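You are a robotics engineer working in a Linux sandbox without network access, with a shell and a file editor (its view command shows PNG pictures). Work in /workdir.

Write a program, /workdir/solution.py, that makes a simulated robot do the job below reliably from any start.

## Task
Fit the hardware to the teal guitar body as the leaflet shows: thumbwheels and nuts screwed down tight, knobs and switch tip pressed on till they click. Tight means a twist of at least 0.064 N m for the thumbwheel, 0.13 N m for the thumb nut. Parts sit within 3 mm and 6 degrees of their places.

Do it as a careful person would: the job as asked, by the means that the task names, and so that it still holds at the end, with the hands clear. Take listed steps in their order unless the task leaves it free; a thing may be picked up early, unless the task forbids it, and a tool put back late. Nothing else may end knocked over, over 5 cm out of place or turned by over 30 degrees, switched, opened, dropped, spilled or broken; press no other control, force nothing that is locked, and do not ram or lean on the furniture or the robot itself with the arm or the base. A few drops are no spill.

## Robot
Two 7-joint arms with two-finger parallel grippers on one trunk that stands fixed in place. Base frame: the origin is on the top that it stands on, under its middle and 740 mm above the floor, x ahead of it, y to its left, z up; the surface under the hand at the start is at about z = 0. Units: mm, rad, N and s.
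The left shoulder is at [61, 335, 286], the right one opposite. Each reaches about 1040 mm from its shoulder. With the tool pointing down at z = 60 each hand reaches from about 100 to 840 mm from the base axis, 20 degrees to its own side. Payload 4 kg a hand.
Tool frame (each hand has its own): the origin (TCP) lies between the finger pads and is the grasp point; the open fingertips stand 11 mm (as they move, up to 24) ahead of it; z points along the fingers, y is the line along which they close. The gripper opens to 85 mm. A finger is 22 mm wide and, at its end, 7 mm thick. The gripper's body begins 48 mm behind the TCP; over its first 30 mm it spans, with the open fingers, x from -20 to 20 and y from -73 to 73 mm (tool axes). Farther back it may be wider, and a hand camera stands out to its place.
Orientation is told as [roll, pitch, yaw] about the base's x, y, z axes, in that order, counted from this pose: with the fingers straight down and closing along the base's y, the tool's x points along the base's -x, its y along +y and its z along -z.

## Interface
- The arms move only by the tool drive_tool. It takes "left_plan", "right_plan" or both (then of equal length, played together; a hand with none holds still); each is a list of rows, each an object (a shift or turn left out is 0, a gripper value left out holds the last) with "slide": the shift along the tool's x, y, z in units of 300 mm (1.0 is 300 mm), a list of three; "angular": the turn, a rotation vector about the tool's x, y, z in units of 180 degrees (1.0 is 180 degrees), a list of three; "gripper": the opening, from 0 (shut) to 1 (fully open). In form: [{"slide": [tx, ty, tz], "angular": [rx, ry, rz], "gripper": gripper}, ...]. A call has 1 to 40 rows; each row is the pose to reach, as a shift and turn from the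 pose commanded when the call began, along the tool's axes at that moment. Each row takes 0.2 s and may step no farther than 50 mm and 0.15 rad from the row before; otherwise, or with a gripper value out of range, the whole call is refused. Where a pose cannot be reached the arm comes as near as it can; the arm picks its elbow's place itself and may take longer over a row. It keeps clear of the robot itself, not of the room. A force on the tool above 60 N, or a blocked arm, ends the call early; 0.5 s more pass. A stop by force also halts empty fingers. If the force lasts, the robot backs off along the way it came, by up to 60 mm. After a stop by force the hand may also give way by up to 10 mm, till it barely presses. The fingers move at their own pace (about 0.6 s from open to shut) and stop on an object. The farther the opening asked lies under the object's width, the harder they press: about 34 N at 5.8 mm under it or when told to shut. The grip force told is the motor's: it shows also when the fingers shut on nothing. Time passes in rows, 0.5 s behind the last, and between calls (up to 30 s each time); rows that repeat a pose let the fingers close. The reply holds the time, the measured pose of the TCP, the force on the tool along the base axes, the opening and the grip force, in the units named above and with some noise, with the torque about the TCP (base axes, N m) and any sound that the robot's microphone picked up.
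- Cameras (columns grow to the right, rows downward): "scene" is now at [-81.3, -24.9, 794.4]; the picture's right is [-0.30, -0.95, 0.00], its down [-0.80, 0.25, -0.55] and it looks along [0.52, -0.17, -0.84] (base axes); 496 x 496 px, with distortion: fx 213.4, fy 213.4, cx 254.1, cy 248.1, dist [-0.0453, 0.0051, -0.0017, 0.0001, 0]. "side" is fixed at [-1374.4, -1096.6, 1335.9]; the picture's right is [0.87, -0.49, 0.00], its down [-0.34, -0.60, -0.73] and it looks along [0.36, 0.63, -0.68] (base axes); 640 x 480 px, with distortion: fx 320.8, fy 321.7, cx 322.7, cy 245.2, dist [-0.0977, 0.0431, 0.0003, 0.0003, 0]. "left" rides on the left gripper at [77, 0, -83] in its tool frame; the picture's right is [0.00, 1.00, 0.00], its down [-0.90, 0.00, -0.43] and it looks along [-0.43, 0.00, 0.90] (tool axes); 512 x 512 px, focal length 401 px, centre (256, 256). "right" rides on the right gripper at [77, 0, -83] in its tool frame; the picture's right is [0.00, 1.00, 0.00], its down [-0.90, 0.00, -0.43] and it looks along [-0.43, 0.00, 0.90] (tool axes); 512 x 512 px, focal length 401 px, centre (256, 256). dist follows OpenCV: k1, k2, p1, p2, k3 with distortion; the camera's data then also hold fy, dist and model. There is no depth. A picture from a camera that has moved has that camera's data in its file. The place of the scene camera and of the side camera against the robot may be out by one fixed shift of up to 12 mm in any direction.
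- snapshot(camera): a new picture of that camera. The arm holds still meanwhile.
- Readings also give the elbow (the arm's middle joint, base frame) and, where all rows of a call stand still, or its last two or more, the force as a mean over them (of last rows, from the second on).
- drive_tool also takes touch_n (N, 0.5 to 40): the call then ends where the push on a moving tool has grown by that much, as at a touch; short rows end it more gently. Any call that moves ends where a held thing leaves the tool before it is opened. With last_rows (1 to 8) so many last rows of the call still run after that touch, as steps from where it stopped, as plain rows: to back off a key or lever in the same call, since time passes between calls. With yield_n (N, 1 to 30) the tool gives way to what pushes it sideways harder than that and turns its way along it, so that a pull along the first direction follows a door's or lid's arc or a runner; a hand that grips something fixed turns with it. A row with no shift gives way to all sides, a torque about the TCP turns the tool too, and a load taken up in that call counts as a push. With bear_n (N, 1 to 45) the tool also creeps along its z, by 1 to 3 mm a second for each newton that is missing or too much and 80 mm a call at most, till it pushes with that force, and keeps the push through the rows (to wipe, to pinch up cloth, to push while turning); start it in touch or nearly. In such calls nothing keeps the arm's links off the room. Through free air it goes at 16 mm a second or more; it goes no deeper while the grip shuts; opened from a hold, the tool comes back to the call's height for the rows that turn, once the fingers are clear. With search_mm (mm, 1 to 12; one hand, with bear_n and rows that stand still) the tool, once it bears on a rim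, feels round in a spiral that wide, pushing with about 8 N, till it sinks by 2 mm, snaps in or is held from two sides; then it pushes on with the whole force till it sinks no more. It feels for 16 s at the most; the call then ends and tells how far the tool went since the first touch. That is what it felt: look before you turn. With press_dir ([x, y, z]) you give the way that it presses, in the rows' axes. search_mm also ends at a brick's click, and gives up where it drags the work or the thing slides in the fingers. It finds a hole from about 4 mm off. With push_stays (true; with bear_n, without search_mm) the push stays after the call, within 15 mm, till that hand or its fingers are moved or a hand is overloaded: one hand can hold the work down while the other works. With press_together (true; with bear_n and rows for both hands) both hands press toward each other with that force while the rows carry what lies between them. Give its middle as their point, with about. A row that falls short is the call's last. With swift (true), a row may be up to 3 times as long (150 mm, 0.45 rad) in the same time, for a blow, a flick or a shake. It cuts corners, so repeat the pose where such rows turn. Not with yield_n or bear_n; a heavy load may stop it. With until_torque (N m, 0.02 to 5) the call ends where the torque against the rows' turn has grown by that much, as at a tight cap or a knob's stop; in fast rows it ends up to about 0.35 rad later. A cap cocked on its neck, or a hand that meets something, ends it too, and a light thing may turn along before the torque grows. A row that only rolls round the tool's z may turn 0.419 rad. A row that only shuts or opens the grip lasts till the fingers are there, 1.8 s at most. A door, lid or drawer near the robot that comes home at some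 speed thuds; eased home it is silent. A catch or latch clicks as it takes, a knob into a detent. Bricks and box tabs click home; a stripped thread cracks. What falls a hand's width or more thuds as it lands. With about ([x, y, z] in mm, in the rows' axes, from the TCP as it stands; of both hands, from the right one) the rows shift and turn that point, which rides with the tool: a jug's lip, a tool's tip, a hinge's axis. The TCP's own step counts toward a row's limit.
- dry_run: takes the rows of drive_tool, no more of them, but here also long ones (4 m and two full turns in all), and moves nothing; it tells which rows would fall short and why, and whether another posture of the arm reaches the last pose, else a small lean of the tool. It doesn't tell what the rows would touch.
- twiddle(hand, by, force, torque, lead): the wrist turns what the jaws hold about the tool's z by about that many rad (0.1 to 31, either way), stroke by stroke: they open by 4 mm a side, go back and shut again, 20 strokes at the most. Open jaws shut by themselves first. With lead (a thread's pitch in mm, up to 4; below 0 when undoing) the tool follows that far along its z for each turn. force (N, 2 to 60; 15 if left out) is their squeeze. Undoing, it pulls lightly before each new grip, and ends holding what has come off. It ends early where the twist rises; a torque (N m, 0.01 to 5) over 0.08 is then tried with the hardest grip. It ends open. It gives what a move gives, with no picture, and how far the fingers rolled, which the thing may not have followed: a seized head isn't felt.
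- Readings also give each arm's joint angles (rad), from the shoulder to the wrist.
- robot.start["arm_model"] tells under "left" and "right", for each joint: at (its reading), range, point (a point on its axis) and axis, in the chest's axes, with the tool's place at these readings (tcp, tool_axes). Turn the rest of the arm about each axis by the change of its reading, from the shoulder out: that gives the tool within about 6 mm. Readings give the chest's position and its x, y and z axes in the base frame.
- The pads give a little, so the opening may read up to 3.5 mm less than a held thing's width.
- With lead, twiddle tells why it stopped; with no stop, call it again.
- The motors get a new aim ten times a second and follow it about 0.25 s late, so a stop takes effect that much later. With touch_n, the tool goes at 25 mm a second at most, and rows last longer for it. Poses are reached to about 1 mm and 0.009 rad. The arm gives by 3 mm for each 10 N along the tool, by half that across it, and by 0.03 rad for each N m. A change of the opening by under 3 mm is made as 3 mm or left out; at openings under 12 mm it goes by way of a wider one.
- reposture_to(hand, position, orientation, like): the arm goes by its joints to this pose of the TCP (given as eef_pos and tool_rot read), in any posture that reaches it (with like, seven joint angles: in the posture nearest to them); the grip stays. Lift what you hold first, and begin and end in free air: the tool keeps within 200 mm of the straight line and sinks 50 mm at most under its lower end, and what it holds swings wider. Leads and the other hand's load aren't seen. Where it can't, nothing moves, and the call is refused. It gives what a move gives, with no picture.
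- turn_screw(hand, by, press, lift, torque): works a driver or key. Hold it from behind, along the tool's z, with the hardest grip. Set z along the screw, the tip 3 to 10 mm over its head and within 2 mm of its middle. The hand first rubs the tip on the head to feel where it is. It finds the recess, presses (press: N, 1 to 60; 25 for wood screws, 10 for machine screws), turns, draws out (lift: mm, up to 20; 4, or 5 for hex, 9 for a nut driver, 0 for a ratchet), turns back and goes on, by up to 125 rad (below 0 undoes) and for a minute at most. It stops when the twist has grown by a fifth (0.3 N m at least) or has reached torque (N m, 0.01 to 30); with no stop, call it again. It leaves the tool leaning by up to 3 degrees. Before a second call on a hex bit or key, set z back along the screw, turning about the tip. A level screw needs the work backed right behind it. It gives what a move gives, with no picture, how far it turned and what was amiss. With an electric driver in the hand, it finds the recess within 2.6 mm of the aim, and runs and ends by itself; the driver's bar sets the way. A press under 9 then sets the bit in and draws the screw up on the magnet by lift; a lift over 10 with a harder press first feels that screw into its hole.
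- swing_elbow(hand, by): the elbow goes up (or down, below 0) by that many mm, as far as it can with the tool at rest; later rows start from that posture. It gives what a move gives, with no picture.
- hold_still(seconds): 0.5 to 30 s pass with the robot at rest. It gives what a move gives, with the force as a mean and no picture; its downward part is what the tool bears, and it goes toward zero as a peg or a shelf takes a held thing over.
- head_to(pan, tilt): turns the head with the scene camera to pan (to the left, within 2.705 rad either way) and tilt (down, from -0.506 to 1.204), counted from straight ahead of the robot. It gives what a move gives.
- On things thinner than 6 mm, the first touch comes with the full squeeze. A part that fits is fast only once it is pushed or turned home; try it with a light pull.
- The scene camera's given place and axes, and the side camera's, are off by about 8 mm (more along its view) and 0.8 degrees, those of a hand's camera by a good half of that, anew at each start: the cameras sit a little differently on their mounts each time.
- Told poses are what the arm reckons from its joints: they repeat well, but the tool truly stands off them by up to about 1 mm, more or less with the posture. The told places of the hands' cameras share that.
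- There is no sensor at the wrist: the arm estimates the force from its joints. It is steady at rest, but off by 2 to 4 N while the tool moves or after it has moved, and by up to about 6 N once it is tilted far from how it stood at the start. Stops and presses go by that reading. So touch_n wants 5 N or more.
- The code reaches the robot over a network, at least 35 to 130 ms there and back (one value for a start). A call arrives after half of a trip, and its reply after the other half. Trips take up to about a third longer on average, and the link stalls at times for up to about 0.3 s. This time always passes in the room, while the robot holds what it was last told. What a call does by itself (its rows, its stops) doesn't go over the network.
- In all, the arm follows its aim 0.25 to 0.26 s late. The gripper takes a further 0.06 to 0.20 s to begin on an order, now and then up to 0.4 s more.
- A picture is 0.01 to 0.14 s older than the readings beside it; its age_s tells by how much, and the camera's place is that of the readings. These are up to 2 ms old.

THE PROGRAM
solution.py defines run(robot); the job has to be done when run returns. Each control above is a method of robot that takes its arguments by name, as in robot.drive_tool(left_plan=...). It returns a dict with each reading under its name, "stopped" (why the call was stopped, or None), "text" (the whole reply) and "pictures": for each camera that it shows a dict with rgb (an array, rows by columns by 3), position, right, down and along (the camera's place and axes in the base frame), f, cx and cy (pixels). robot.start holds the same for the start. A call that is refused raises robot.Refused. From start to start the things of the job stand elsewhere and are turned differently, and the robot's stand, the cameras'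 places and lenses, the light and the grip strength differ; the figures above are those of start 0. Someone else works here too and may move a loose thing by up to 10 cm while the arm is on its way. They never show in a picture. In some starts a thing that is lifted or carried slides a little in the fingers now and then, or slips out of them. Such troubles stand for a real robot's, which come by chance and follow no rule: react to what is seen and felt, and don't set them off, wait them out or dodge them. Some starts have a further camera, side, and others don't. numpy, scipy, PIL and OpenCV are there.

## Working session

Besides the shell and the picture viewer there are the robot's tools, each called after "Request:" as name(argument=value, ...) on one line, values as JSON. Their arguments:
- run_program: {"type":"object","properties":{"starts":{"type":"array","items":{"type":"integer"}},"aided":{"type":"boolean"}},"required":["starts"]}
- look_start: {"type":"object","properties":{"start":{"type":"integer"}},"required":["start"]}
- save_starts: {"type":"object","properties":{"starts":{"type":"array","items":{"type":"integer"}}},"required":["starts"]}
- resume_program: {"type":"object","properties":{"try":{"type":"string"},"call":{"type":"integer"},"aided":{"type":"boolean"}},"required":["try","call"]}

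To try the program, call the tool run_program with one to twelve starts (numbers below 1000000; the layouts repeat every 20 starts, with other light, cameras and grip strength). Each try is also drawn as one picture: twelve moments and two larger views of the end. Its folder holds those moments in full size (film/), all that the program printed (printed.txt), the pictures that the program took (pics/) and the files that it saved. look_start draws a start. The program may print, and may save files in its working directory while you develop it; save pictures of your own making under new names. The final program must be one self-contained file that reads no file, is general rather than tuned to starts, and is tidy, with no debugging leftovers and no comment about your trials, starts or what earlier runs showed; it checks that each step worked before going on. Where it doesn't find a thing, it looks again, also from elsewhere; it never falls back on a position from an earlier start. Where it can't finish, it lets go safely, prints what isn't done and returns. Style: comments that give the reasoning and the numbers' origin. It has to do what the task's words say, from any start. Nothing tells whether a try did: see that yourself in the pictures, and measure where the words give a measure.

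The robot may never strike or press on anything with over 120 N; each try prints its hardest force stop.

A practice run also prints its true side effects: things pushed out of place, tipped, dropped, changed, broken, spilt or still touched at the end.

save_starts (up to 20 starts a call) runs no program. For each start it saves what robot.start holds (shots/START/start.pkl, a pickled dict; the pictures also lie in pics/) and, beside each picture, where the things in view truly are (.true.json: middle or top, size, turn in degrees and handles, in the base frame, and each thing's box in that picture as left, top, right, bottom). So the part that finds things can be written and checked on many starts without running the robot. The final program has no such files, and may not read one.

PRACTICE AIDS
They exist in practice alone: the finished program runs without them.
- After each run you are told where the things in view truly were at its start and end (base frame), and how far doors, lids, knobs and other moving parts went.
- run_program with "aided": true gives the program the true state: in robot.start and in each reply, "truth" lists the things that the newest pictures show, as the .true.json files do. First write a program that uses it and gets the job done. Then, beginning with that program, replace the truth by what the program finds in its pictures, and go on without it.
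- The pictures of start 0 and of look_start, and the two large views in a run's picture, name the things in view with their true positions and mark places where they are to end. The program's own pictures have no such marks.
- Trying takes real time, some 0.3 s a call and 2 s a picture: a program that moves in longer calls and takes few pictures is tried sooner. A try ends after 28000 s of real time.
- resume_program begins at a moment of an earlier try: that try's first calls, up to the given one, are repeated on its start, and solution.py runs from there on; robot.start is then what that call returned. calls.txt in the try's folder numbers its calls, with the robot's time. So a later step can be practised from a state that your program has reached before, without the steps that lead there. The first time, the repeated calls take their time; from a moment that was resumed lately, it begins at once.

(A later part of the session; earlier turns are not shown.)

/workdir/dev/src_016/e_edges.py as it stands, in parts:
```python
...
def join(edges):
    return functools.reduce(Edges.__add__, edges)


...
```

```bash
cd /workdir; grep -h TOUCH runs/017*/log.txt | awk '{print $4,$6,$14,$16,$18}' | python -c "
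import sys,collections,numpy as np
d=collections.defaultdict(list)
for l in sys.stdin:
    a,o,df,lf,fl=l.split(); d[a,int(o)].append((float(df),float(lf),float(fl)))
for k in sorted(d,key=lambda k:k[1]): print(k,'mean',np.round(np.mean([x[0] for x in d[k]]),2),' '.join('%.1f(%d,%d)'%x for x in d[k]))
"; for d in runs/017*; do echo "== $d"; grep -E 'TRIAL|FAILED|Trouble' $d/log.txt | cut -c1-230 | sed 's/ *[0-9]* #[0-9]* TRIAL//'; done
```

```text
('left', 0) mean 0.18 0.2(1,2) 0.1(1,2) -0.2(0,2) 0.1(-1,2) 0.1(0,2) 0.7(0,2) 0.0(1,2) 0.0(0,2) 0.1(0,2) 0.5(0,2) 0.0(1,0) 0.4(0,0)
('right', 0) mean 0.01 -0.1(0,2) 0.2(0,2) 0.1(0,2) 0.3(0,2) -0.1(0,2) 0.1(0,2) -0.1(0,2) -0.1(1,2) -0.2(0,2) 0.1(0,2) 0.0(0,2) -0.2(0,2)
('right', 15) mean 0.1 0.0(0,2) 0.1(0,2) 0.1(0,2) 0.2(0,2) 0.0(0,2) 0.0(0,2) 0.2(1,2) 0.0(0,2) 0.0(0,2) 0.1(0,2) 0.3(0,2) -0.1(1,2)
('left', 25) mean 0.25 0.4(0,2) -0.1(0,2) -0.2(0,2) 0.1(0,2) -0.1(0,2) 0.7(0,2) 0.2(2,2) 0.2(0,2) 0.4(0,2) 0.8(1,2) 0.1(0,0) 0.5(1,0)
('right', 35) mean 0.04 0.0(0,2) 0.1(0,2) 0.1(-1,2) 0.3(0,2) 0.1(0,2) -0.2(0,2) 0.0(2,2) 0.1(0,2) 0.0(0,2) 0.2(0,2) -0.1(0,2) -0.2(0,2)
('left', 45) mean 0.37 0.4(0,2) 0.0(0,2) -0.2(0,2) 0.2(0,2) 0.1(0,2) 0.6(0,2) 0.1(0,2) 0.1(0,2) 0.2(0,2) 0.6(1,2) 2.1(1,0) 0.2(0,0)
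('right', 48) mean 0.09 0.1(1,2) 0.0(1,2) 0.1(0,2) 0.2(1,2) 0.3(0,2) 0.1(0,2) -0.1(2,2) 0.1(0,2) 0.2(1,2) 0.1(0,2) 0.1(0,2) -0.1(1,2)
('left', 55) mean 0.35 0.3(1,2) -0.0(1,2) -0.1(0,2) -0.0(0,2) 0.1(2,2) 0.6(0,2) 0.1(0,2) 0.1(1,2) 0.2(0,2) 0.7(0,2) 1.9(0,0) 0.4(0,0)
('right', 70) mean 0.16 0.0(1,2) 0.0(1,2) 0.3(0,2) 0.5(0,2) 0.1(0,2) 0.1(0,2) 0.2(1,2) 0.1(0,2) 0.1(0,2) 0.2(1,2) -0.1(0,2) 0.2(1,2)
('left', 85) mean 0.2 0.1(0,2) -0.2(4,2) -0.2(0,2) 0.0(1,2) 0.1(0,2) 0.3(1,2) 0.1(0,2) -0.1(1,2) 0.0(0,2) 0.4(0,2) 1.6(3,0) 0.3(0,0)
== runs/017_start20
 pickguard foot 12.55 x 0 low -3.0 lean 0 touch False two OK | short 0.18 push -0.6 [(45.3, 17.9), (45.3, 30.3)] w 45.3 rose 0.4 lift -0.4 after 45.3 29.7 right
 pickguard foot 12.33 x -30 low -4.5 lean 0 touch False step OK | short 0.31 push 1.3 [(43.9, 0.1), (42.8, 17.5), (42.8, 24.4)] w 42.8 rose 0.1 lift 1.5 after 42.8 23.7 right
 pickguard foot 12.51 x -30 low -3.0 lean 0 touch False shut OK | short 0.13 push -1.0 [(42.8, 30.6)] w 42.8 rose 0.1 lift -0.2 after 42.8 31.0 right
   453 #43 FAILED obstacles(part))
    raise Trouble(f'neither hand gets to {poses[0].p.round()}')
<run_path>.Trouble: neither hand gets to [ 648. -408.   25.]
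 thumbwheel foot 3.08 x 0 low 1.3 lean -0.45 touch False shut OK | short 0.26 push 0.1 [(17.7, 30.8)] w 17.7 rose 0.4 lift 1.4 after 17.7 31.1 right
 thumbwheel foot 2.1 x 0 low 1.3 lean -0.45 touch False soft OK | short -0.57 push 0.1 [(18.9, 16.7)] w 18.9 rose 0.4 lift 0.6 after 18.9 17.4 right
 thumbwheel foot 1.98 x 0 low 1.3 lean 0.45 touch False two OK | short -0.15 push 1.3 [(18.9, 18.3), (18.9, 30.9)] w 18.9 rose 0.0 lift 0.4 after 18.9 30.9 right
== runs/017_start21
 pickguard foot 13.12 x -30 low -4.5 lean 0 touch False soft OK | short 0.12 push -0.8 [(42.4, 17.6)] w 42.4 rose -0.2 lift -0.6 after 42.4 17.5 right
 pickguard foot 13.16 x -30 low -4.5 lean 0 touch False shut OK | short 0.48 push -0.8 [(42.9, 31.8)] w 42.9 rose 0.1 lift -0.5 after 42.9 31.3 right
 pickguard foot 13.52 x -30 low -4.5 lean 0 touch False step OK | short 0.33 push 0.0 [(44.5, 0.1), (42.9, 18.4), (42.9, 30.6)] w 42.9 rose 0.0 lift 0.3 after 42.9 31.0 right
 pickguard foot 13.69 x -30 low 0 lean 0 touch True two OK | short -5.65 push -1.1 [(42.4, 30.6), (42.4, 30.8)] w 42.4 rose 0.1 lift -0.4 after 42.4 31.2 right
 pickguard foot 13.39 x -30 low 0 lean 0 touch True shut OK | short -4.14 push 0.2 [(42.9, 31.8)] w 42.9 rose 0.1 lift 0.3 after 42.9 31.4 right
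 pickguard foot 13.66 x 0 low 0 lean 0 touch True step OK | short -5.23 push 0.2 [(46.3, 0.0), (45.2, 19.1), (45.2, 31.3)] w 45.2 rose 0.2 lift -0.3 after 45.2 30.9 right
 pickguard foot 13.53 x -30 low 0 lean 0 touch True soft OK | short -4.08 push -0.9 [(42.9, 17.0)] w 42.9 rose 0.0 lift -0.7 after 42.9 17.4 right
 pickguard foot 13.58 x 0 low 0 lean 0 touch True two OK | short -4.65 push -1.1 [(45.2, 18.5), (45.2, 30.7)] w 45.2 rose 0.2 lift -1.3 after 45.2 31.0 right
 pickguard foot 13.78 x -30 low 0 lean 0 touch True shut OK | short -4.53 push -0.8 [(42.9, 31.8)] w 42.9 rose 0.1 lift -0.8 after 42.9 32.0 right
 pickguard foot 13.61 x -30 low 0 lean 0 touch True step OK | short -5.26 push -0.8 [(43.9, 0.1), (42.9, 18.8), (42.9, 30.7)] w 42.9 rose 0.1 lift -0.5 after 42.9 30.6 right
 pickguard foot 13.81 x 0 low 0 lean 0 touch True soft OK | short -5.07 push 0.4 [(45.2, 17.7)] w 45.2 rose 0.0 lift -0.5 after 45.2 17.6 right
 thumbwheel foot 2.43 x 0 low 1.3 lean 0.45 touch False two OK | short -0.5 push 0.5 [(18.7, 17.3), (18.7, 32.0)] w 18.7 rose 0.7 lift -1.2 after 18.7 32.1 right
 thumbwheel foot 2.24 x 0 low 1.3 lean 0.45 touch False step OK | short 0.49 push 0.2 [(20.8, 0.1), (18.7, 17.2), (18.7, 32.1)] w 18.7 rose -0.1 lift 1.4 after 18.7 31.1 right
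 thumbwheel foot 2.36 x 0 low 1.3 lean 0.45 touch False soft OK | short -0.23 push 0.2 [(18.7, 17.5)] w 18.7 rose -0.1 lift 0.2 after 18.7 16.9 right
== runs/017_start23
   354 #33 FAILED obstacles(part))
    raise Trouble(f'neither hand gets to {poses[0].p.round()}')
<run_path>.Trouble: neither hand gets to [ 488. -313.   34.]
 thumbwheel foot 2.03 x 0 low 1.3 lean -0.45 touch False two OK | short 0.3 push 0.3 [(18.3, 35.3), (18.3, 35.9)] w 18.3 rose 0.1 lift -1.6 after 18.3 35.8 right
 thumbwheel foot 2.09 x 0 low 1.3 lean 0.45 touch False shut OK | short -0.26 push 0.4 [(17.6, 35.8)] w 17.6 rose 1.1 lift 0.8 after 17.6 35.8 right
 thumbwheel foot 1.96 x 0 low 1.3 lean -0.45 touch False step OK | short -0.82 push -0.5 [(20.3, 0.1), (18.7, 17.1), (18.7, 20.5)] w 18.7 rose 0.9 lift -0.1 after 18.7 21.0 right
== runs/017_start25
 pickguard foot 14.26 x -30 low -4.5 lean 0 touch False step OK | short 0.19 push 0.0 [(44.1, 0.0), (42.3, 17.2), (42.3, 28.6)] w 42.3 rose 0.1 lift -0.7 after 42.3 29.1 right
 pickguard foot 14.05 x -30 low -3.0 lean 0 touch False two OK | short -0.5 push 0.3 [(42.9, 17.0), (42.9, 28.5)] w 42.9 rose 0.3 lift 0.5 after 42.9 29.4 right
 pickguard foot 14.16 x -30 low -4.5 lean 0 touch False soft OK | short 0.09 push -0.1 [(42.9, 17.7)] w 42.9 rose 0.4 lift -0.7 after 42.9 17.0 right
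 pickguard foot -0.34 x 0 low 0 lean 0 touch True soft OK | short 0.17 push -0.4 [(45.2, 16.8)] w 45.2 rose 0.6 lift 1.4 after 45.2 17.2 right
 pickguard foot -0.03 x -30 low 0 lean 0 touch True step OK | short 0.08 push 0.7 [(42.9, 3.2), (42.9, 16.0), (42.9, 29.2)] w 42.9 rose 0.6 lift 2.3 after 42.9 28.6 right
 pickguard foot -0.49 x 0 low 0 lean 0 touch True two OK | short 0.22 push 1.1 [(45.2, 16.8), (45.2, 29.3)] w 45.2 rose 1.1 lift 2.5 after 45.2 28.5 right
 pickguard foot -0.16 x 0 low 0 lean 0 touch True shut OK | short -0.11 push 1.0 [(45.2, 29.6)] w 45.2 rose 1.0 lift 3.6 after 45.2 29.5 right
 pickguard foot -0.01 x -30 low 0 lean 0 touch True soft OK | short -0.34 push 6.3 [(42.9, 17.4)] w 42.9 rose 0.8 lift 4.7 after 42.9 17.2 right
 pickguard foot -0.06 x -30 low 0 lean 0 touch True step OK | short -0.09 push 1.7 [(42.9, 5.4), (42.9, 16.2), (42.9, 29.0)] w 42.9 rose 0.5 lift 3.8 after 42.9 29.2 right
 pickguard foot -0.54 x 0 low 0 lean 0 touch True two OK | short 0.27 push 0.9 [(45.2, 17.5), (45.2, 29.6)] w 45.2 rose 0.8 lift 2.4 after 45.2 28.7 right
 pickguard foot -0.45 x 0 low 0 lean 0 touch True shut OK | short 0.28 push -0.6 [(45.2, 29.8)] w 45.2 rose 0.7 lift 1.6 after 45.2 30.1 right
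 thumbwheel foot 2.35 x 0 low 1.3 lean 0.45 touch False step OK | short 0.18 push 0.4 [(20.0, 0.0), (17.7, 17.1), (17.7, 25.6)] w 17.7 rose -0.1 lift -0.5 after 17.7 26.3 right
 thumbwheel foot 1.52 x 0 low 1.3 lean -0.45 touch False two OK | short -0.29 push -0.3 [(17.7, 1.2), (17.7, 29.3)] w 17.7 rose 0.3 lift 0.0 after 17.7 29.2 left
 thumbwheel foot 1.46 x 0 low 1.3 lean -0.45 touch False shut OK | short -0.63 push 0.3 [(17.7, 29.6)] w 17.7 rose 0.2 lift 0.7 after 17.7 29.4 left
== runs/017_start26
   351 #33 FAILED obstacles(part))
    raise Trouble(f'neither hand gets to {poses[0].p.round()}')
<run_path>.Trouble: neither hand gets to [ 591. -375.   34.]
   373 #35 FAILED oice([0.45, -0.45]), False, mode))
    if part.pose.R[2, 2] < 0.995: raise Trouble('leans')
<run_path>.Trouble: leans
== runs/017_start30
 pickguard foot 13.18 x 0 low -3.0 lean 0 touch False two OK | short 0.55 push -0.7 [(45.1, 17.1), (45.1, 36.2)] w 45.1 rose 0.1 lift -0.4 after 45.1 35.7 right
 pickguard foot 12.97 x 0 low -3.0 lean 0 touch False step OK | short 0.06 push -0.9 [(46.7, 0.0), (45.1, 17.3), (45.1, 29.3)] w 45.1 rose 0.1 lift -0.6 after 45.1 28.8 right
 pickguard foot 12.97 x 0 low -4.5 lean 0 touch False soft OK | short 0.46 push -0.4 [(45.1, 18.3)] w 45.1 rose 0.1 lift -0.5 after 45.1 17.8 right
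 pickguard foot -0.41 x -30 low 0 lean 0 touch True two OK | short -0.14 push 1.2 [(42.9, 17.2), (42.9, 36.2)] w 42.9 rose 0.6 lift 2.6 after 42.9 36.6 right
 pickguard foot -0.28 x 0 low 0 lean 0 touch True shut OK | short -0.09 push 1.4 [(45.1, 36.5)] w 45.1 rose 0.5 lift 2.6 after 45.1 36.6 right
 pickguard foot -0.48 x 0 low 0 lean 0 touch True soft OK | short -0.19 push 5.6 [(45.1, 18.6)] w 45.1 rose 0.7 lift 4.6 after 45.1 18.0 right
 pickguard foot -0.42 x 0 low 0 lean 0 touch True step OK | short -0.35 push -0.5 [(46.4, 0.3), (45.1, 18.6), (45.1, 37.0)] w 45.1 rose 1.0 lift 2.7 after 45.1 36.3 right
 pickguard foot -0.29 x -30 low 0 lean 0 touch True two OK | short -0.17 push 1.2 [(42.9, 17.1), (42.9, 36.1)] w 42.9 rose 0.6 lift 3.2 after 42.9 36.3 right
 pickguard foot -0.17 x -30 low 0 lean 0 touch True shut OK | short -0.58 push 1.5 [(42.9, 37.8)] w 42.9 rose 0.9 lift 2.2 after 42.9 37.9 right
 pickguard foot -0.19 x -30 low 0 lean 0 touch True soft OK | short -0.46 push 0.5 [(42.9, 17.6)] w 42.9 rose 0.7 lift 1.9 after 42.9 17.3 right
 pickguard foot -0.23 x -30 low 0 lean 0 touch True step OK | short -0.22 push -0.4 [(42.9, 2.2), (42.9, 18.3), (42.9, 36.4)] w 42.9 rose 0.8 lift 2.5 after 42.9 36.6 right
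 thumbwheel foot 1.85 x 0 low 1.3 lean -0.45 touch False step OK | short 0.08 push -0.3 [(20.3, 0.0), (18.4, 18.6), (18.4, 31.1)] w 18.4 rose -0.1 lift -0.2 after 18.4 30.3 right
 thumbwheel foot 1.62 x 0 low 1.3 lean -0.45 touch False shut OK | short 0.12 push 0.3 [(18.4, 37.6)] w 18.4 rose 0.2 lift 0.2 after 18.4 37.1 right
 thumbwheel foot 1.73 x 0 low 1.3 lean 0.45 touch False two OK | short 0.1 push 0.0 [(18.9, 17.0), (18.9, 37.5)] w 18.9 rose -0.1 lift 0.6 after 18.9 38.1 right
== runs/017_start32
 pickguard foot 13.97 x -30 low -3.0 lean 0 touch False step OK | short 0.08 push -0.5 [(43.7, 0.1), (42.8, 17.2), (42.8, 42.7)] w 42.8 rose 0.1 lift 0.0 after 42.8 42.7 right
 pickguard foot 13.72 x -30 low -3.0 lean 0 touch False shut OK | short 0.12 push 0.3 [(42.8, 44.9)] w 42.8 rose 0.0 lift 0.5 after 42.8 44.4 right
 pickguard foot 13.67 x 0 low -3.0 lean 0 touch False soft OK | short 0.06 push 2.9 [(45.1, 17.1)] w 45.1 rose 0.2 lift 3.0 after 45.1 16.8 right
 pickguard foot -0.36 x -30 low 0 lean 0 touch True step OK | short -0.59 push 6.2 [(42.8, 1.9), (42.8, 17.0), (42.8, 42.6)] w 42.8 rose 0.9 lift 2.1 after 42.8 42.3 right
 pickguard foot -0.21 x -30 low 0 lean 0 touch True two OK | short -0.64 push 2.0 [(42.8, 16.9), (42.8, 42.5)] w 42.8 rose 1.0 lift 3.7 after 42.8 42.6 right
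 pickguard foot -0.08 x -30 low 0 lean 0 touch True soft OK | short -0.47 push 0.9 [(42.3, 16.1)] w 42.3 rose 0.8 lift 2.5 after 42.3 17.6 right
 pickguard foot -0.17 x 0 low 0 lean 0 touch True shut OK | short -0.9 push 1.1 [(45.1, 44.7)] w 45.1 rose 1.3 lift 4.4 after 45.1 44.6 right
 pickguard foot -0.08 x -30 low 0 lean 0 touch True step OK | short -0.67 push 1.9 [(44.0, 0.0), (42.8, 21.1), (42.8, 43.3)] w 42.8 rose 0.8 lift 5.5 after 42.8 43.2 right
 pickguard foot -0.16 x 0 low 0 lean 0 touch True two OK | short -0.21 push 3.0 [(45.1, 16.9), (45.1, 42.3)] w 45.1 rose 0.4 lift 4.1 after 45.1 42.4 right
 pickguard foot -0.14 x -30 low 0 lean 0 touch True soft OK | short -0.82 push 7.4 [(42.8, 16.2)] w 42.8 rose 1.0 lift 2.4 after 42.8 17.1 right
 pickguard foot -0.27 x -30 low 0 lean 0 touch True shut OK | short -0.49 push 6.1 [(42.8, 43.8)] w 42.8 rose 1.1 lift 1.4 after 42.8 43.7 right
 thumbwheel foot -0.53 x 0 low 1.3 lean -0.45 touch False shut OK | short -0.14 push -0.9 [(18.5, 44.3)] w 18.5 rose 0.0 lift -0.8 after 17.6 44.6 left
   773 #70 FAILED  f.obstacles(part))
    raise Trouble(f'neither hand gets to {poses[0].p.round()}')
<run_path>.Trouble: neither hand gets to [  9. -77.  31.]
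== runs/017_start33
 pickguard foot 14.34 x 0 low -3.0 lean 0 touch False soft OK | short 0.19 push 0.3 [(45.3, 18.4)] w 45.3 rose 0.0 lift 1.1 after 45.3 17.9 right
 pickguard foot 14.09 x 0 low -4.5 lean 0 touch False two OK | short 0.25 push 0.1 [(45.3, 17.5), (45.3, 38.6)] w 45.3 rose 0.3 lift 0.5 after 45.3 38.7 right
 pickguard foot 14.46 x 0 low -3.0 lean 0 touch False shut OK | short 0.07 push -1.0 [(45.3, 39.2)] w 45.3 rose 0.1 lift -1.0 after 45.3 40.0 right
   432 #43 FAILED obstacles(part))
    raise Trouble(f'neither hand gets to {poses[0].p.round()}')
<run_path>.Trouble: neither hand gets to [ 246. -483.   27.]
 thumbwheel foot -0.62 x 0 low 1.3 lean 0.45 touch False shut OK | short -0.15 push -1.2 [(17.7, 39.4)] w 17.7 rose 0.1 lift -1.3 after 17.7 39.5 right
 thumbwheel foot -0.09 x 0 low 1.3 lean 0.45 touch False two OK | short -0.38 push 0.3 [(17.7, 2.6), (17.7, 38.9)] w 17.7 rose 0.0 lift 0.3 after 17.7 39.0 right
 thumbwheel foot 0.35 x 0 low 1.3 lean 0.45 touch False soft OK | short -0.32 push -0.5 [(17.7, 18.9)] w 17.7 rose 0.1 lift -0.1 after 17.7 18.7 right
== runs/017_start35
 pickguard foot 13.85 x 0 low -4.5 lean 0 touch False shut OK | short -0.42 push 0.5 [(45.1, 20.8)] w 45.1 rose 0.1 lift 0.6 after 45.1 20.4 right
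 pickguard foot 13.96 x -30 low -4.5 lean 0 touch False step OK | short -0.61 push 0.7 [(44.0, 0.1), (42.9, 4.4), (42.9, 19.6)] w 42.9 rose 0.4 lift 1.3 after 42.9 19.9 right
 pickguard foot 13.9 x -30 low -4.5 lean 0 touch False two OK | short 0.05 push 2.1 [(42.4, 3.7), (42.4, 19.1)] w 42.4 rose 0.0 lift 1.5 after 42.4 19.9 right
 pickguard foot -0.38 x -30 low 0 lean 0 touch True soft FAIL | short -0.37 push 1.1 [(42.9, 5.2)] w 42.9 rose 0.8 lift 2.0 after 42.9 4.9 right
 pickguard foot -0.14 x 0 low 0 lean 0 touch True step OK | short -0.83 push 6.7 [(45.1, 10.6), (45.1, 19.9), (45.1, 20.0)] w 45.1 rose 0.7 lift 2.9 after 45.1 20.4 right
 pickguard foot -0.22 x -30 low 0 lean 0 touch True shut OK | short -0.53 push 1.6 [(42.9, 20.2)] w 42.9 rose 0.7 lift 3.5 after 42.4 19.6 right
 pickguard foot -0.35 x -30 low 0 lean 0 touch True two OK | short -0.5 push 1.4 [(42.9, 20.2), (42.9, 19.9)] w 42.9 rose 0.8 lift 2.4 after 42.9 20.3 right
 pickguard foot -0.47 x 0 low 0 lean 0 touch True soft FAIL | short -0.39 push 1.1 [(45.1, 4.5)] w 45.1 rose 0.6 lift 1.9 after 45.1 4.8 right
 pickguard foot -0.41 x -30 low 0 lean 0 touch True step OK | short -0.34 push 0.1 [(44.0, 0.2), (42.9, 4.9), (42.9, 19.6)] w 42.9 rose 0.8 lift 2.5 after 42.9 19.6 right
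 pickguard foot -0.2 x -30 low 0 lean 0 touch True shut OK | short -0.55 push 0.4 [(42.9, 20.9)] w 42.9 rose 0.7 lift 2.0 after 42.9 20.6 right
 pickguard foot -0.35 x -30 low 0 lean 0 touch True two OK | short -0.4 push 0.4 [(42.9, 3.8), (42.9, 18.7)] w 42.9 rose 0.8 lift 3.4 after 42.9 19.3 right
 thumbwheel foot 1.77 x 0 low 1.3 lean -0.45 touch False soft FAIL | short -0.44 push 0.3 [(18.4, 5.2)] w 18.4 rose 0.5 lift 0.6 after 18.4 5.0 right
   802 #71 FAILED lse, mode))
    if f.refit_loose(arm, part, pick) is None: raise Trouble('gone')
<run_path>.Trouble: gone
== runs/017_start36
 pickguard foot 13.79 x -30 low -3.0 lean 0 touch False shut OK | short -0.24 push 0.8 [(42.3, 43.4)] w 42.3 rose 0.4 lift 0.8 after 42.3 43.0 right
 pickguard foot 13.5 x 0 low -4.5 lean 0 touch False step OK | short 0.34 push 0.8 [(46.1, 0.1), (45.2, 16.6), (45.2, 25.1)] w 45.2 rose 0.0 lift 0.9 after 45.2 24.3 right
 pickguard foot 13.75 x -30 low -4.5 lean 0 touch False soft OK | short 0.1 push -0.3 [(42.8, 16.3)] w 42.8 rose 0.0 lift -0.1 after 42.8 16.3 right
 pickguard foot 0.05 x -30 low 0 lean 0 touch True shut OK | short -0.6 push -0.7 [(42.8, 42.5)] w 42.8 rose 0.9 lift 0.7 after 42.8 42.7 right
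 pickguard foot -0.33 x 0 low 0 lean 0 touch True step OK | short -0.24 push 5.8 [(45.6, 0.8), (45.2, 19.4), (45.2, 24.8)] w 45.2 rose 0.9 lift 5.2 after 45.2 25.0 right
 pickguard foot -0.19 x -30 low 0 lean 0 touch True two OK | short -0.56 push 1.0 [(42.8, 16.4), (42.8, 41.5)] w 42.8 rose 1.1 lift 3.7 after 42.8 40.4 right
 pickguard foot -0.17 x -30 low 0 lean 0 touch True soft OK | short -0.58 push 1.0 [(42.8, 21.0)] w 42.8 rose 0.9 lift 2.3 after 42.8 20.5 right
 pickguard foot -0.13 x 0 low 0 lean 0 touch True shut OK | short -0.33 push 0.0 [(45.2, 41.2)] w 45.2 rose 0.7 lift 0.9 after 45.2 41.1 right
 pickguard foot -0.38 x -30 low 0 lean 0 touch True step OK | short -0.18 push 1.1 [(43.5, 0.1), (42.8, 16.4), (42.8, 25.7)] w 42.8 rose 0.7 lift 3.3 after 42.8 25.5 right
 pickguard foot -0.2 x 0 low 0 lean 0 touch True two OK | short -0.47 push 0.7 [(45.2, 20.9), (45.2, 41.5)] w 45.2 rose 0.9 lift 2.0 after 45.2 41.5 right
 pickguard foot -0.48 x 0 low 0 lean 0 touch True soft OK | short -0.19 push 0.3 [(45.2, 20.7)] w 45.2 rose 0.9 lift 2.9 after 45.2 20.7 right
 thumbwheel foot -1.15 x 0 low 1.3 lean 0.45 touch False soft OK | short -0.42 push 0.5 [(17.7, 21.0)] w 17.7 rose 0.6 lift -0.3 after 17.7 20.1 right
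 thumbwheel foot -0.36 x 0 low 1.3 lean -0.45 touch False shut OK | short -0.21 push 0.1 [(17.7, 43.2)] w 17.7 rose 0.0 lift -0.2 after 17.7 42.8 right
 thumbwheel foot 0.4 x 0 low 1.3 lean 0.45 touch False two OK | short -0.57 push -0.7 [(17.7, 0.1), (17.7, 42.8)] w 17.7 rose 0.9 lift -0.2 after 17.7 42.6 right
== runs/017_start37
 pickguard foot 13.55 x 0 low -4.5 lean 0 touch False soft OK | short 0.29 push 0.9 [(45.2, 18.4)] w 45.2 rose 0.1 lift 1.0 after 45.2 18.7 right
 pickguard foot 13.56 x 0 low -3.0 lean 0 touch False shut OK | short 0.07 push 0.2 [(45.2, 23.5)] w 45.2 rose -0.1 lift 0.4 after 45.2 24.7 right
 pickguard foot 13.57 x 0 low -4.5 lean 0 touch False step OK | short 0.37 push 1.2 [(46.8, 0.1), (45.2, 18.5), (45.2, 18.3)] w 45.2 rose 0.1 lift 1.3 after 45.2 18.7 right
 pickguard foot 2.08 x -30 low 0 lean 0 touch True shut OK | short -0.63 push 2.0 [(42.8, 24.1)] w 42.8 rose 0.7 lift 4.7 after 42.8 23.3 left
 pickguard foot 1.86 x -30 low 0 lean 0 touch True soft OK | short -0.41 push 4.6 [(42.8, 18.5)] w 42.8 rose 0.6 lift 3.5 after 42.8 18.8 left
 pickguard foot 1.95 x -30 low 0 lean 0 touch True two OK | short -0.61 push 5.9 [(42.8, 18.0), (42.8, 23.8)] w 42.8 rose 0.9 lift 3.4 after 42.8 23.3 left
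 pickguard foot 2.25 x -30 low 0 lean 0 touch True step OK | short -0.61 push 0.5 [(44.0, 0.9), (42.8, 19.2), (42.8, 23.7)] w 42.8 rose 0.7 lift 3.4 after 42.8 24.2 left
 pickguard foot 2.07 x -30 low 0 lean 0 touch True shut OK | short -1.02 push 5.3 [(42.8, 23.6)] w 42.8 rose 1.3 lift 4.5 after 42.8 23.3 left
 pickguard foot 1.93 x 0 low 0 lean 0 touch True soft OK | short -0.5 push 4.4 [(45.6, 18.7)] w 45.6 rose 0.6 lift 3.4 after 45.6 18.8 left
 pickguard foot 2.13 x -30 low 0 lean 0 touch True two OK | short -0.48 push -0.5 [(42.8, 18.1), (42.8, 22.9)] w 42.8 rose 0.5 lift 1.3 after 42.8 23.1 left
 pickguard foot 2.04 x -30 low 0 lean 0 touch True step OK | short -0.49 push 3.5 [(43.5, 0.0), (42.8, 19.2), (42.8, 18.4)] w 42.8 rose 0.0 lift 2.1 after 42.8 18.9 left
   784 #68 FAILED ), part)
    raise Trouble(f'the {arm.name} arm has no free way to {goal.p.round()}')
<run_path>.Trouble: the right arm has no free way to [138. 288.  54.]
== runs/017_start39
 pickguard foot 14.42 x -30 low -4.5 lean 0 touch False shut OK | short -0.67 push 1.1 [(42.8, 40.2)] w 42.8 rose 0.6 lift 0.0 after 42.8 40.5 right
 pickguard foot 14.41 x -30 low -4.5 lean 0 touch False soft OK | short 0.24 push -0.9 [(42.3, 18.1)] w 42.3 rose 0.3 lift -0.8 after 42.3 18.2 right
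 pickguard foot 14.24 x -30 low -3.0 lean 0 touch False two OK | short -0.09 push -0.7 [(42.8, 18.7), (42.8, 39.2)] w 42.8 rose 0.0 lift -0.4 after 42.8 39.3 right
 pickguard foot 14.13 x -30 low 0 lean 0 touch True step OK | short -2.38 push 0.0 [(43.9, 1.7), (42.8, 18.7), (42.8, 39.4)] w 42.8 rose 2.0 lift 3.4 after 42.8 38.9 right
 pickguard foot 14.39 x -30 low 0 lean 0 touch True soft FAIL | short -3.94 push 2.1 [(40.7, 38.7)] w 40.0 rose -0.7 lift 1.5 after 40.0 0.3 right
 pickguard foot 14.28 x -30 low 0 lean 0 touch True shut OK | short -4.73 push -0.5 [(42.8, 40.5)] w 42.8 rose 0.0 lift -0.3 after 42.8 40.8 right
 pickguard foot 14.08 x 0 low 0 lean 0 touch True two OK | short -5.15 push 0.2 [(45.3, 17.1), (45.3, 39.8)] w 45.3 rose 0.2 lift 0.5 after 45.3 39.0 right
 pickguard foot 14.23 x -30 low 0 lean 0 touch True step OK | short -4.98 push -0.7 [(43.7, 0.0), (42.8, 17.6), (42.8, 39.2)] w 42.8 rose 0.1 lift -1.4 after 42.8 39.2 right
 pickguard foot 14.3 x -30 low 0 lean 0 touch True soft OK | short -4.75 push -0.8 [(42.8, 17.9)] w 42.8 rose 0.2 lift -0.2 after 42.8 17.4 right
 pickguard foot 14.24 x -30 low 0 lean 0 touch True shut OK | short -4.79 push -1.5 [(42.3, 40.9)] w 42.3 rose 0.2 lift 0.7 after 42.3 40.7 right
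 pickguard foot 14.04 x 0 low 0 lean 0 touch True two OK | short -5.11 push -0.8 [(45.3, 17.5), (45.3, 38.6)] w 45.3 rose 0.4 lift -0.4 after 45.3 39.3 right
 thumbwheel foot -0.25 x 0 low 1.3 lean 0.45 touch False two OK | short -0.02 push 0.0 [(18.9, 18.9), (18.9, 40.7)] w 18.9 rose 0.2 lift -1.8 after 18.9 41.2 right
 thumbwheel foot -1.03 x 0 low 1.3 lean 0.45 touch False step OK | short 0.46 push 2.0 [(20.7, 0.6), (17.9, 18.4), (17.9, 24.1)] w 17.9 rose 0.5 lift 2.8 after 17.9 24.3 right
 thumbwheel foot -1.28 x 0 low 1.3 lean 0.45 touch False shut OK | short 0.71 push 1.5 [(17.7, 40.8)] w 17.7 rose 0.6 lift 3.2 after 17.7 41.2 right
```

```bash
cd /workdir; grep -h "dry run" runs/016*/log.txt runs/017*/log.txt | sed 's/.*dry run: //' | sed -E 's/-?[0-9]+(\.[0-9]+)?/N/g' | sort | uniq -c | sort -rn | head -30; grep -c "dry run" runs/016*/log.txt; grep -c "no way" runs/016*/log.txt
```

```text
    112 right hand would fall short: row N, N, N, N (row N: the arm would meet the other arm; short by N mm and N rad; another posture of the arm reaches the last pose)
    111 right hand would fall short: row N, N, N (row N: the arm would meet the other arm; short by N mm and N rad; another posture of the arm reaches the last pose)
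    104 right hand would fall short: row N, N, N, N, N, N (row N: the arm would meet the other arm; short by N mm and N rad; another posture of the arm reaches the last pose)
     78 right hand would fall short: row N, N, N, N, N (row N: the arm would meet the other arm; short by N mm and N rad; another posture of the arm reaches the last pose)
     72 right hand would fall short: row N, N, N, N, N, N, N, N (row N: the arm would meet the other arm; short by N mm and N rad; another posture of the arm reaches the last pose)
     41 right hand would fall short: row N, N, N, N, N, N (row N: the arm would meet the robot's body; short by N mm and N rad; no clear posture reaches the last pose from here)
     30 left hand would fall short: row N, N, N, N, N, N, N (row N: joint N at its end (N is at the shoulder); short by N mm and N rad; no clear posture reaches the last pose from here; it does w
     30 left hand would fall short: row N, N, N, N, N, N (row N: joint N at its end (N is at the shoulder); short by N mm and N rad; no clear posture reaches the last pose from here; it does with 
     26 left hand would fall short: row N, N, N, N (row N: joint N at its end (N is at the shoulder); short by N mm and N rad; no clear posture reaches the last pose from here; it does with the tool 
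     21 right hand would fall short: row N, N, N, N, N, N, N, N, N (row N: the arm would meet the other arm; short by N mm and N rad; another posture of the arm reaches the last pose)
     20 right hand would fall short: row N, N, N, N, N (row N: the arm would meet the robot's body; short by N mm and N rad; no clear posture reaches the last pose from here)
     18 left hand would fall short: row N, N, N (row N: joint N at its end (N is at the shoulder); short by N mm and N rad; no clear posture reaches the last pose from here; it does with the tool tur
     16 right hand would fall short: row N, N, N, N, N, N, N (row N: the arm would meet the other arm; short by N mm and N rad; another posture of the arm reaches the last pose)
     16 right hand would fall short: row N, N (row N: the arm would meet the other arm; short by N mm and N rad; another posture of the arm reaches the last pose)
     12 left hand would fall short: row N, N, N, N, N, N (row N: joint N at its end (N is at the shoulder); short by N mm and N rad; no clear posture reaches the last pose from here; it does wit
      9 right hand would fall short: row N, N, N, N, N, N (row N: the arm would meet the other arm; short by N mm and N rad; no clear posture reaches the last pose from here; it does with the tool
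      9 right hand would fall short: row N, N, N, N, N (row N: the arm would meet the other arm; short by N mm and N rad; no clear posture reaches the last pose from here; it does with the tool tur
      8 right hand would fall short: row N, N, N, N, N, N, N, N, N, N, N (row N: the arm would meet the other arm; short by N mm and N rad; another posture of the arm reaches the last pose)
      8 right hand would fall short: row N, N, N, N (row N: the arm would meet the other arm; short by N mm and N rad; no clear posture reaches the last pose from here)
      7 left hand would fall short: row N, N, N, N (row N: joint N at its end (N is at the shoulder); short by N mm and N rad; no clear posture reaches the last pose from here; it does with the tool
      6 left hand would fall short: row N, N, N, N, N, N, N, N, N, N, N (row N: joint N at its end (N is at the shoulder); short by N mm and N rad; no clear posture reaches the last pose from
      6 left hand would fall short: row N, N, N, N, N (row N: the arm would meet the other arm; short by N mm and N rad; no clear posture reaches the last pose from here; it does with the tool turned by 
      6 left hand would fall short: row N, N, N, N (row N: joint N at its end (N is at the shoulder); short by N mm and N rad; no clear posture reaches the last pose from here; it does with the too
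      5 right hand would fall short: row N, N, N, N, N, N, N, N, N, N, N, N, N, N (row N: the arm would meet the other arm; short by N mm and N rad; another posture of the arm reaches the last pose
      5 right hand would fall short: row N, N, N, N, N (row N: the arm would meet the other arm; short by N mm and N rad; no clear posture reaches the last pose from here; it does with the tool turned b
      4 right hand would fall short: row N, N, N, N, N, N, N, N, N, N, N, N, N, N, N (row N: the arm would meet the other arm; short by N mm and N rad; another posture of the arm reaches the last 
      4 right hand would fall short: row N, N, N, N, N, N (row N: the arm would meet the other arm; short by N mm and N rad; no clear posture reaches the last pose from here; it does with the tool tur
      4 right hand would fall short: row N, N, N, N, N, N (row N: the arm would meet the other arm; short by N mm and N rad; no clear posture reaches the last pose from here; it does with the tool 
      4 right hand would fall short: row N, N, N, N, N (row N: the arm would meet the other arm; short by N mm and N rad; no clear posture reaches the last pose from here)
      4 right hand would fall short: row N, N, N, N (row N: the arm would meet the robot's body; short by N mm and N rad; no clear posture reaches the last pose from here)
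runs/016_start20/log.txt:0
runs/016_start21/log.txt:0
runs/016_start22/log.txt:0
runs/016_start27/log.txt:168
runs/016_start29/log.txt:48
runs/016_start30/log.txt:0
runs/016_start31/log.txt:16
runs/016_start32/log.txt:0
runs/016_start33/log.txt:0
runs/016_start34/log.txt:530
runs/016_start37/log.txt:18
runs/016_start39/log.txt:71
runs/016_start20/log.txt:0
runs/016_start21/log.txt:0
runs/016_start22/log.txt:0
runs/016_start27/log.txt:8
runs/016_start29/log.txt:35
runs/016_start30/log.txt:0
runs/016_start31/log.txt:6
runs/016_start32/log.txt:0
runs/016_start33/log.txt:0
runs/016_start34/log.txt:32
runs/016_start37/log.txt:2
runs/016_start39/log.txt:13
```

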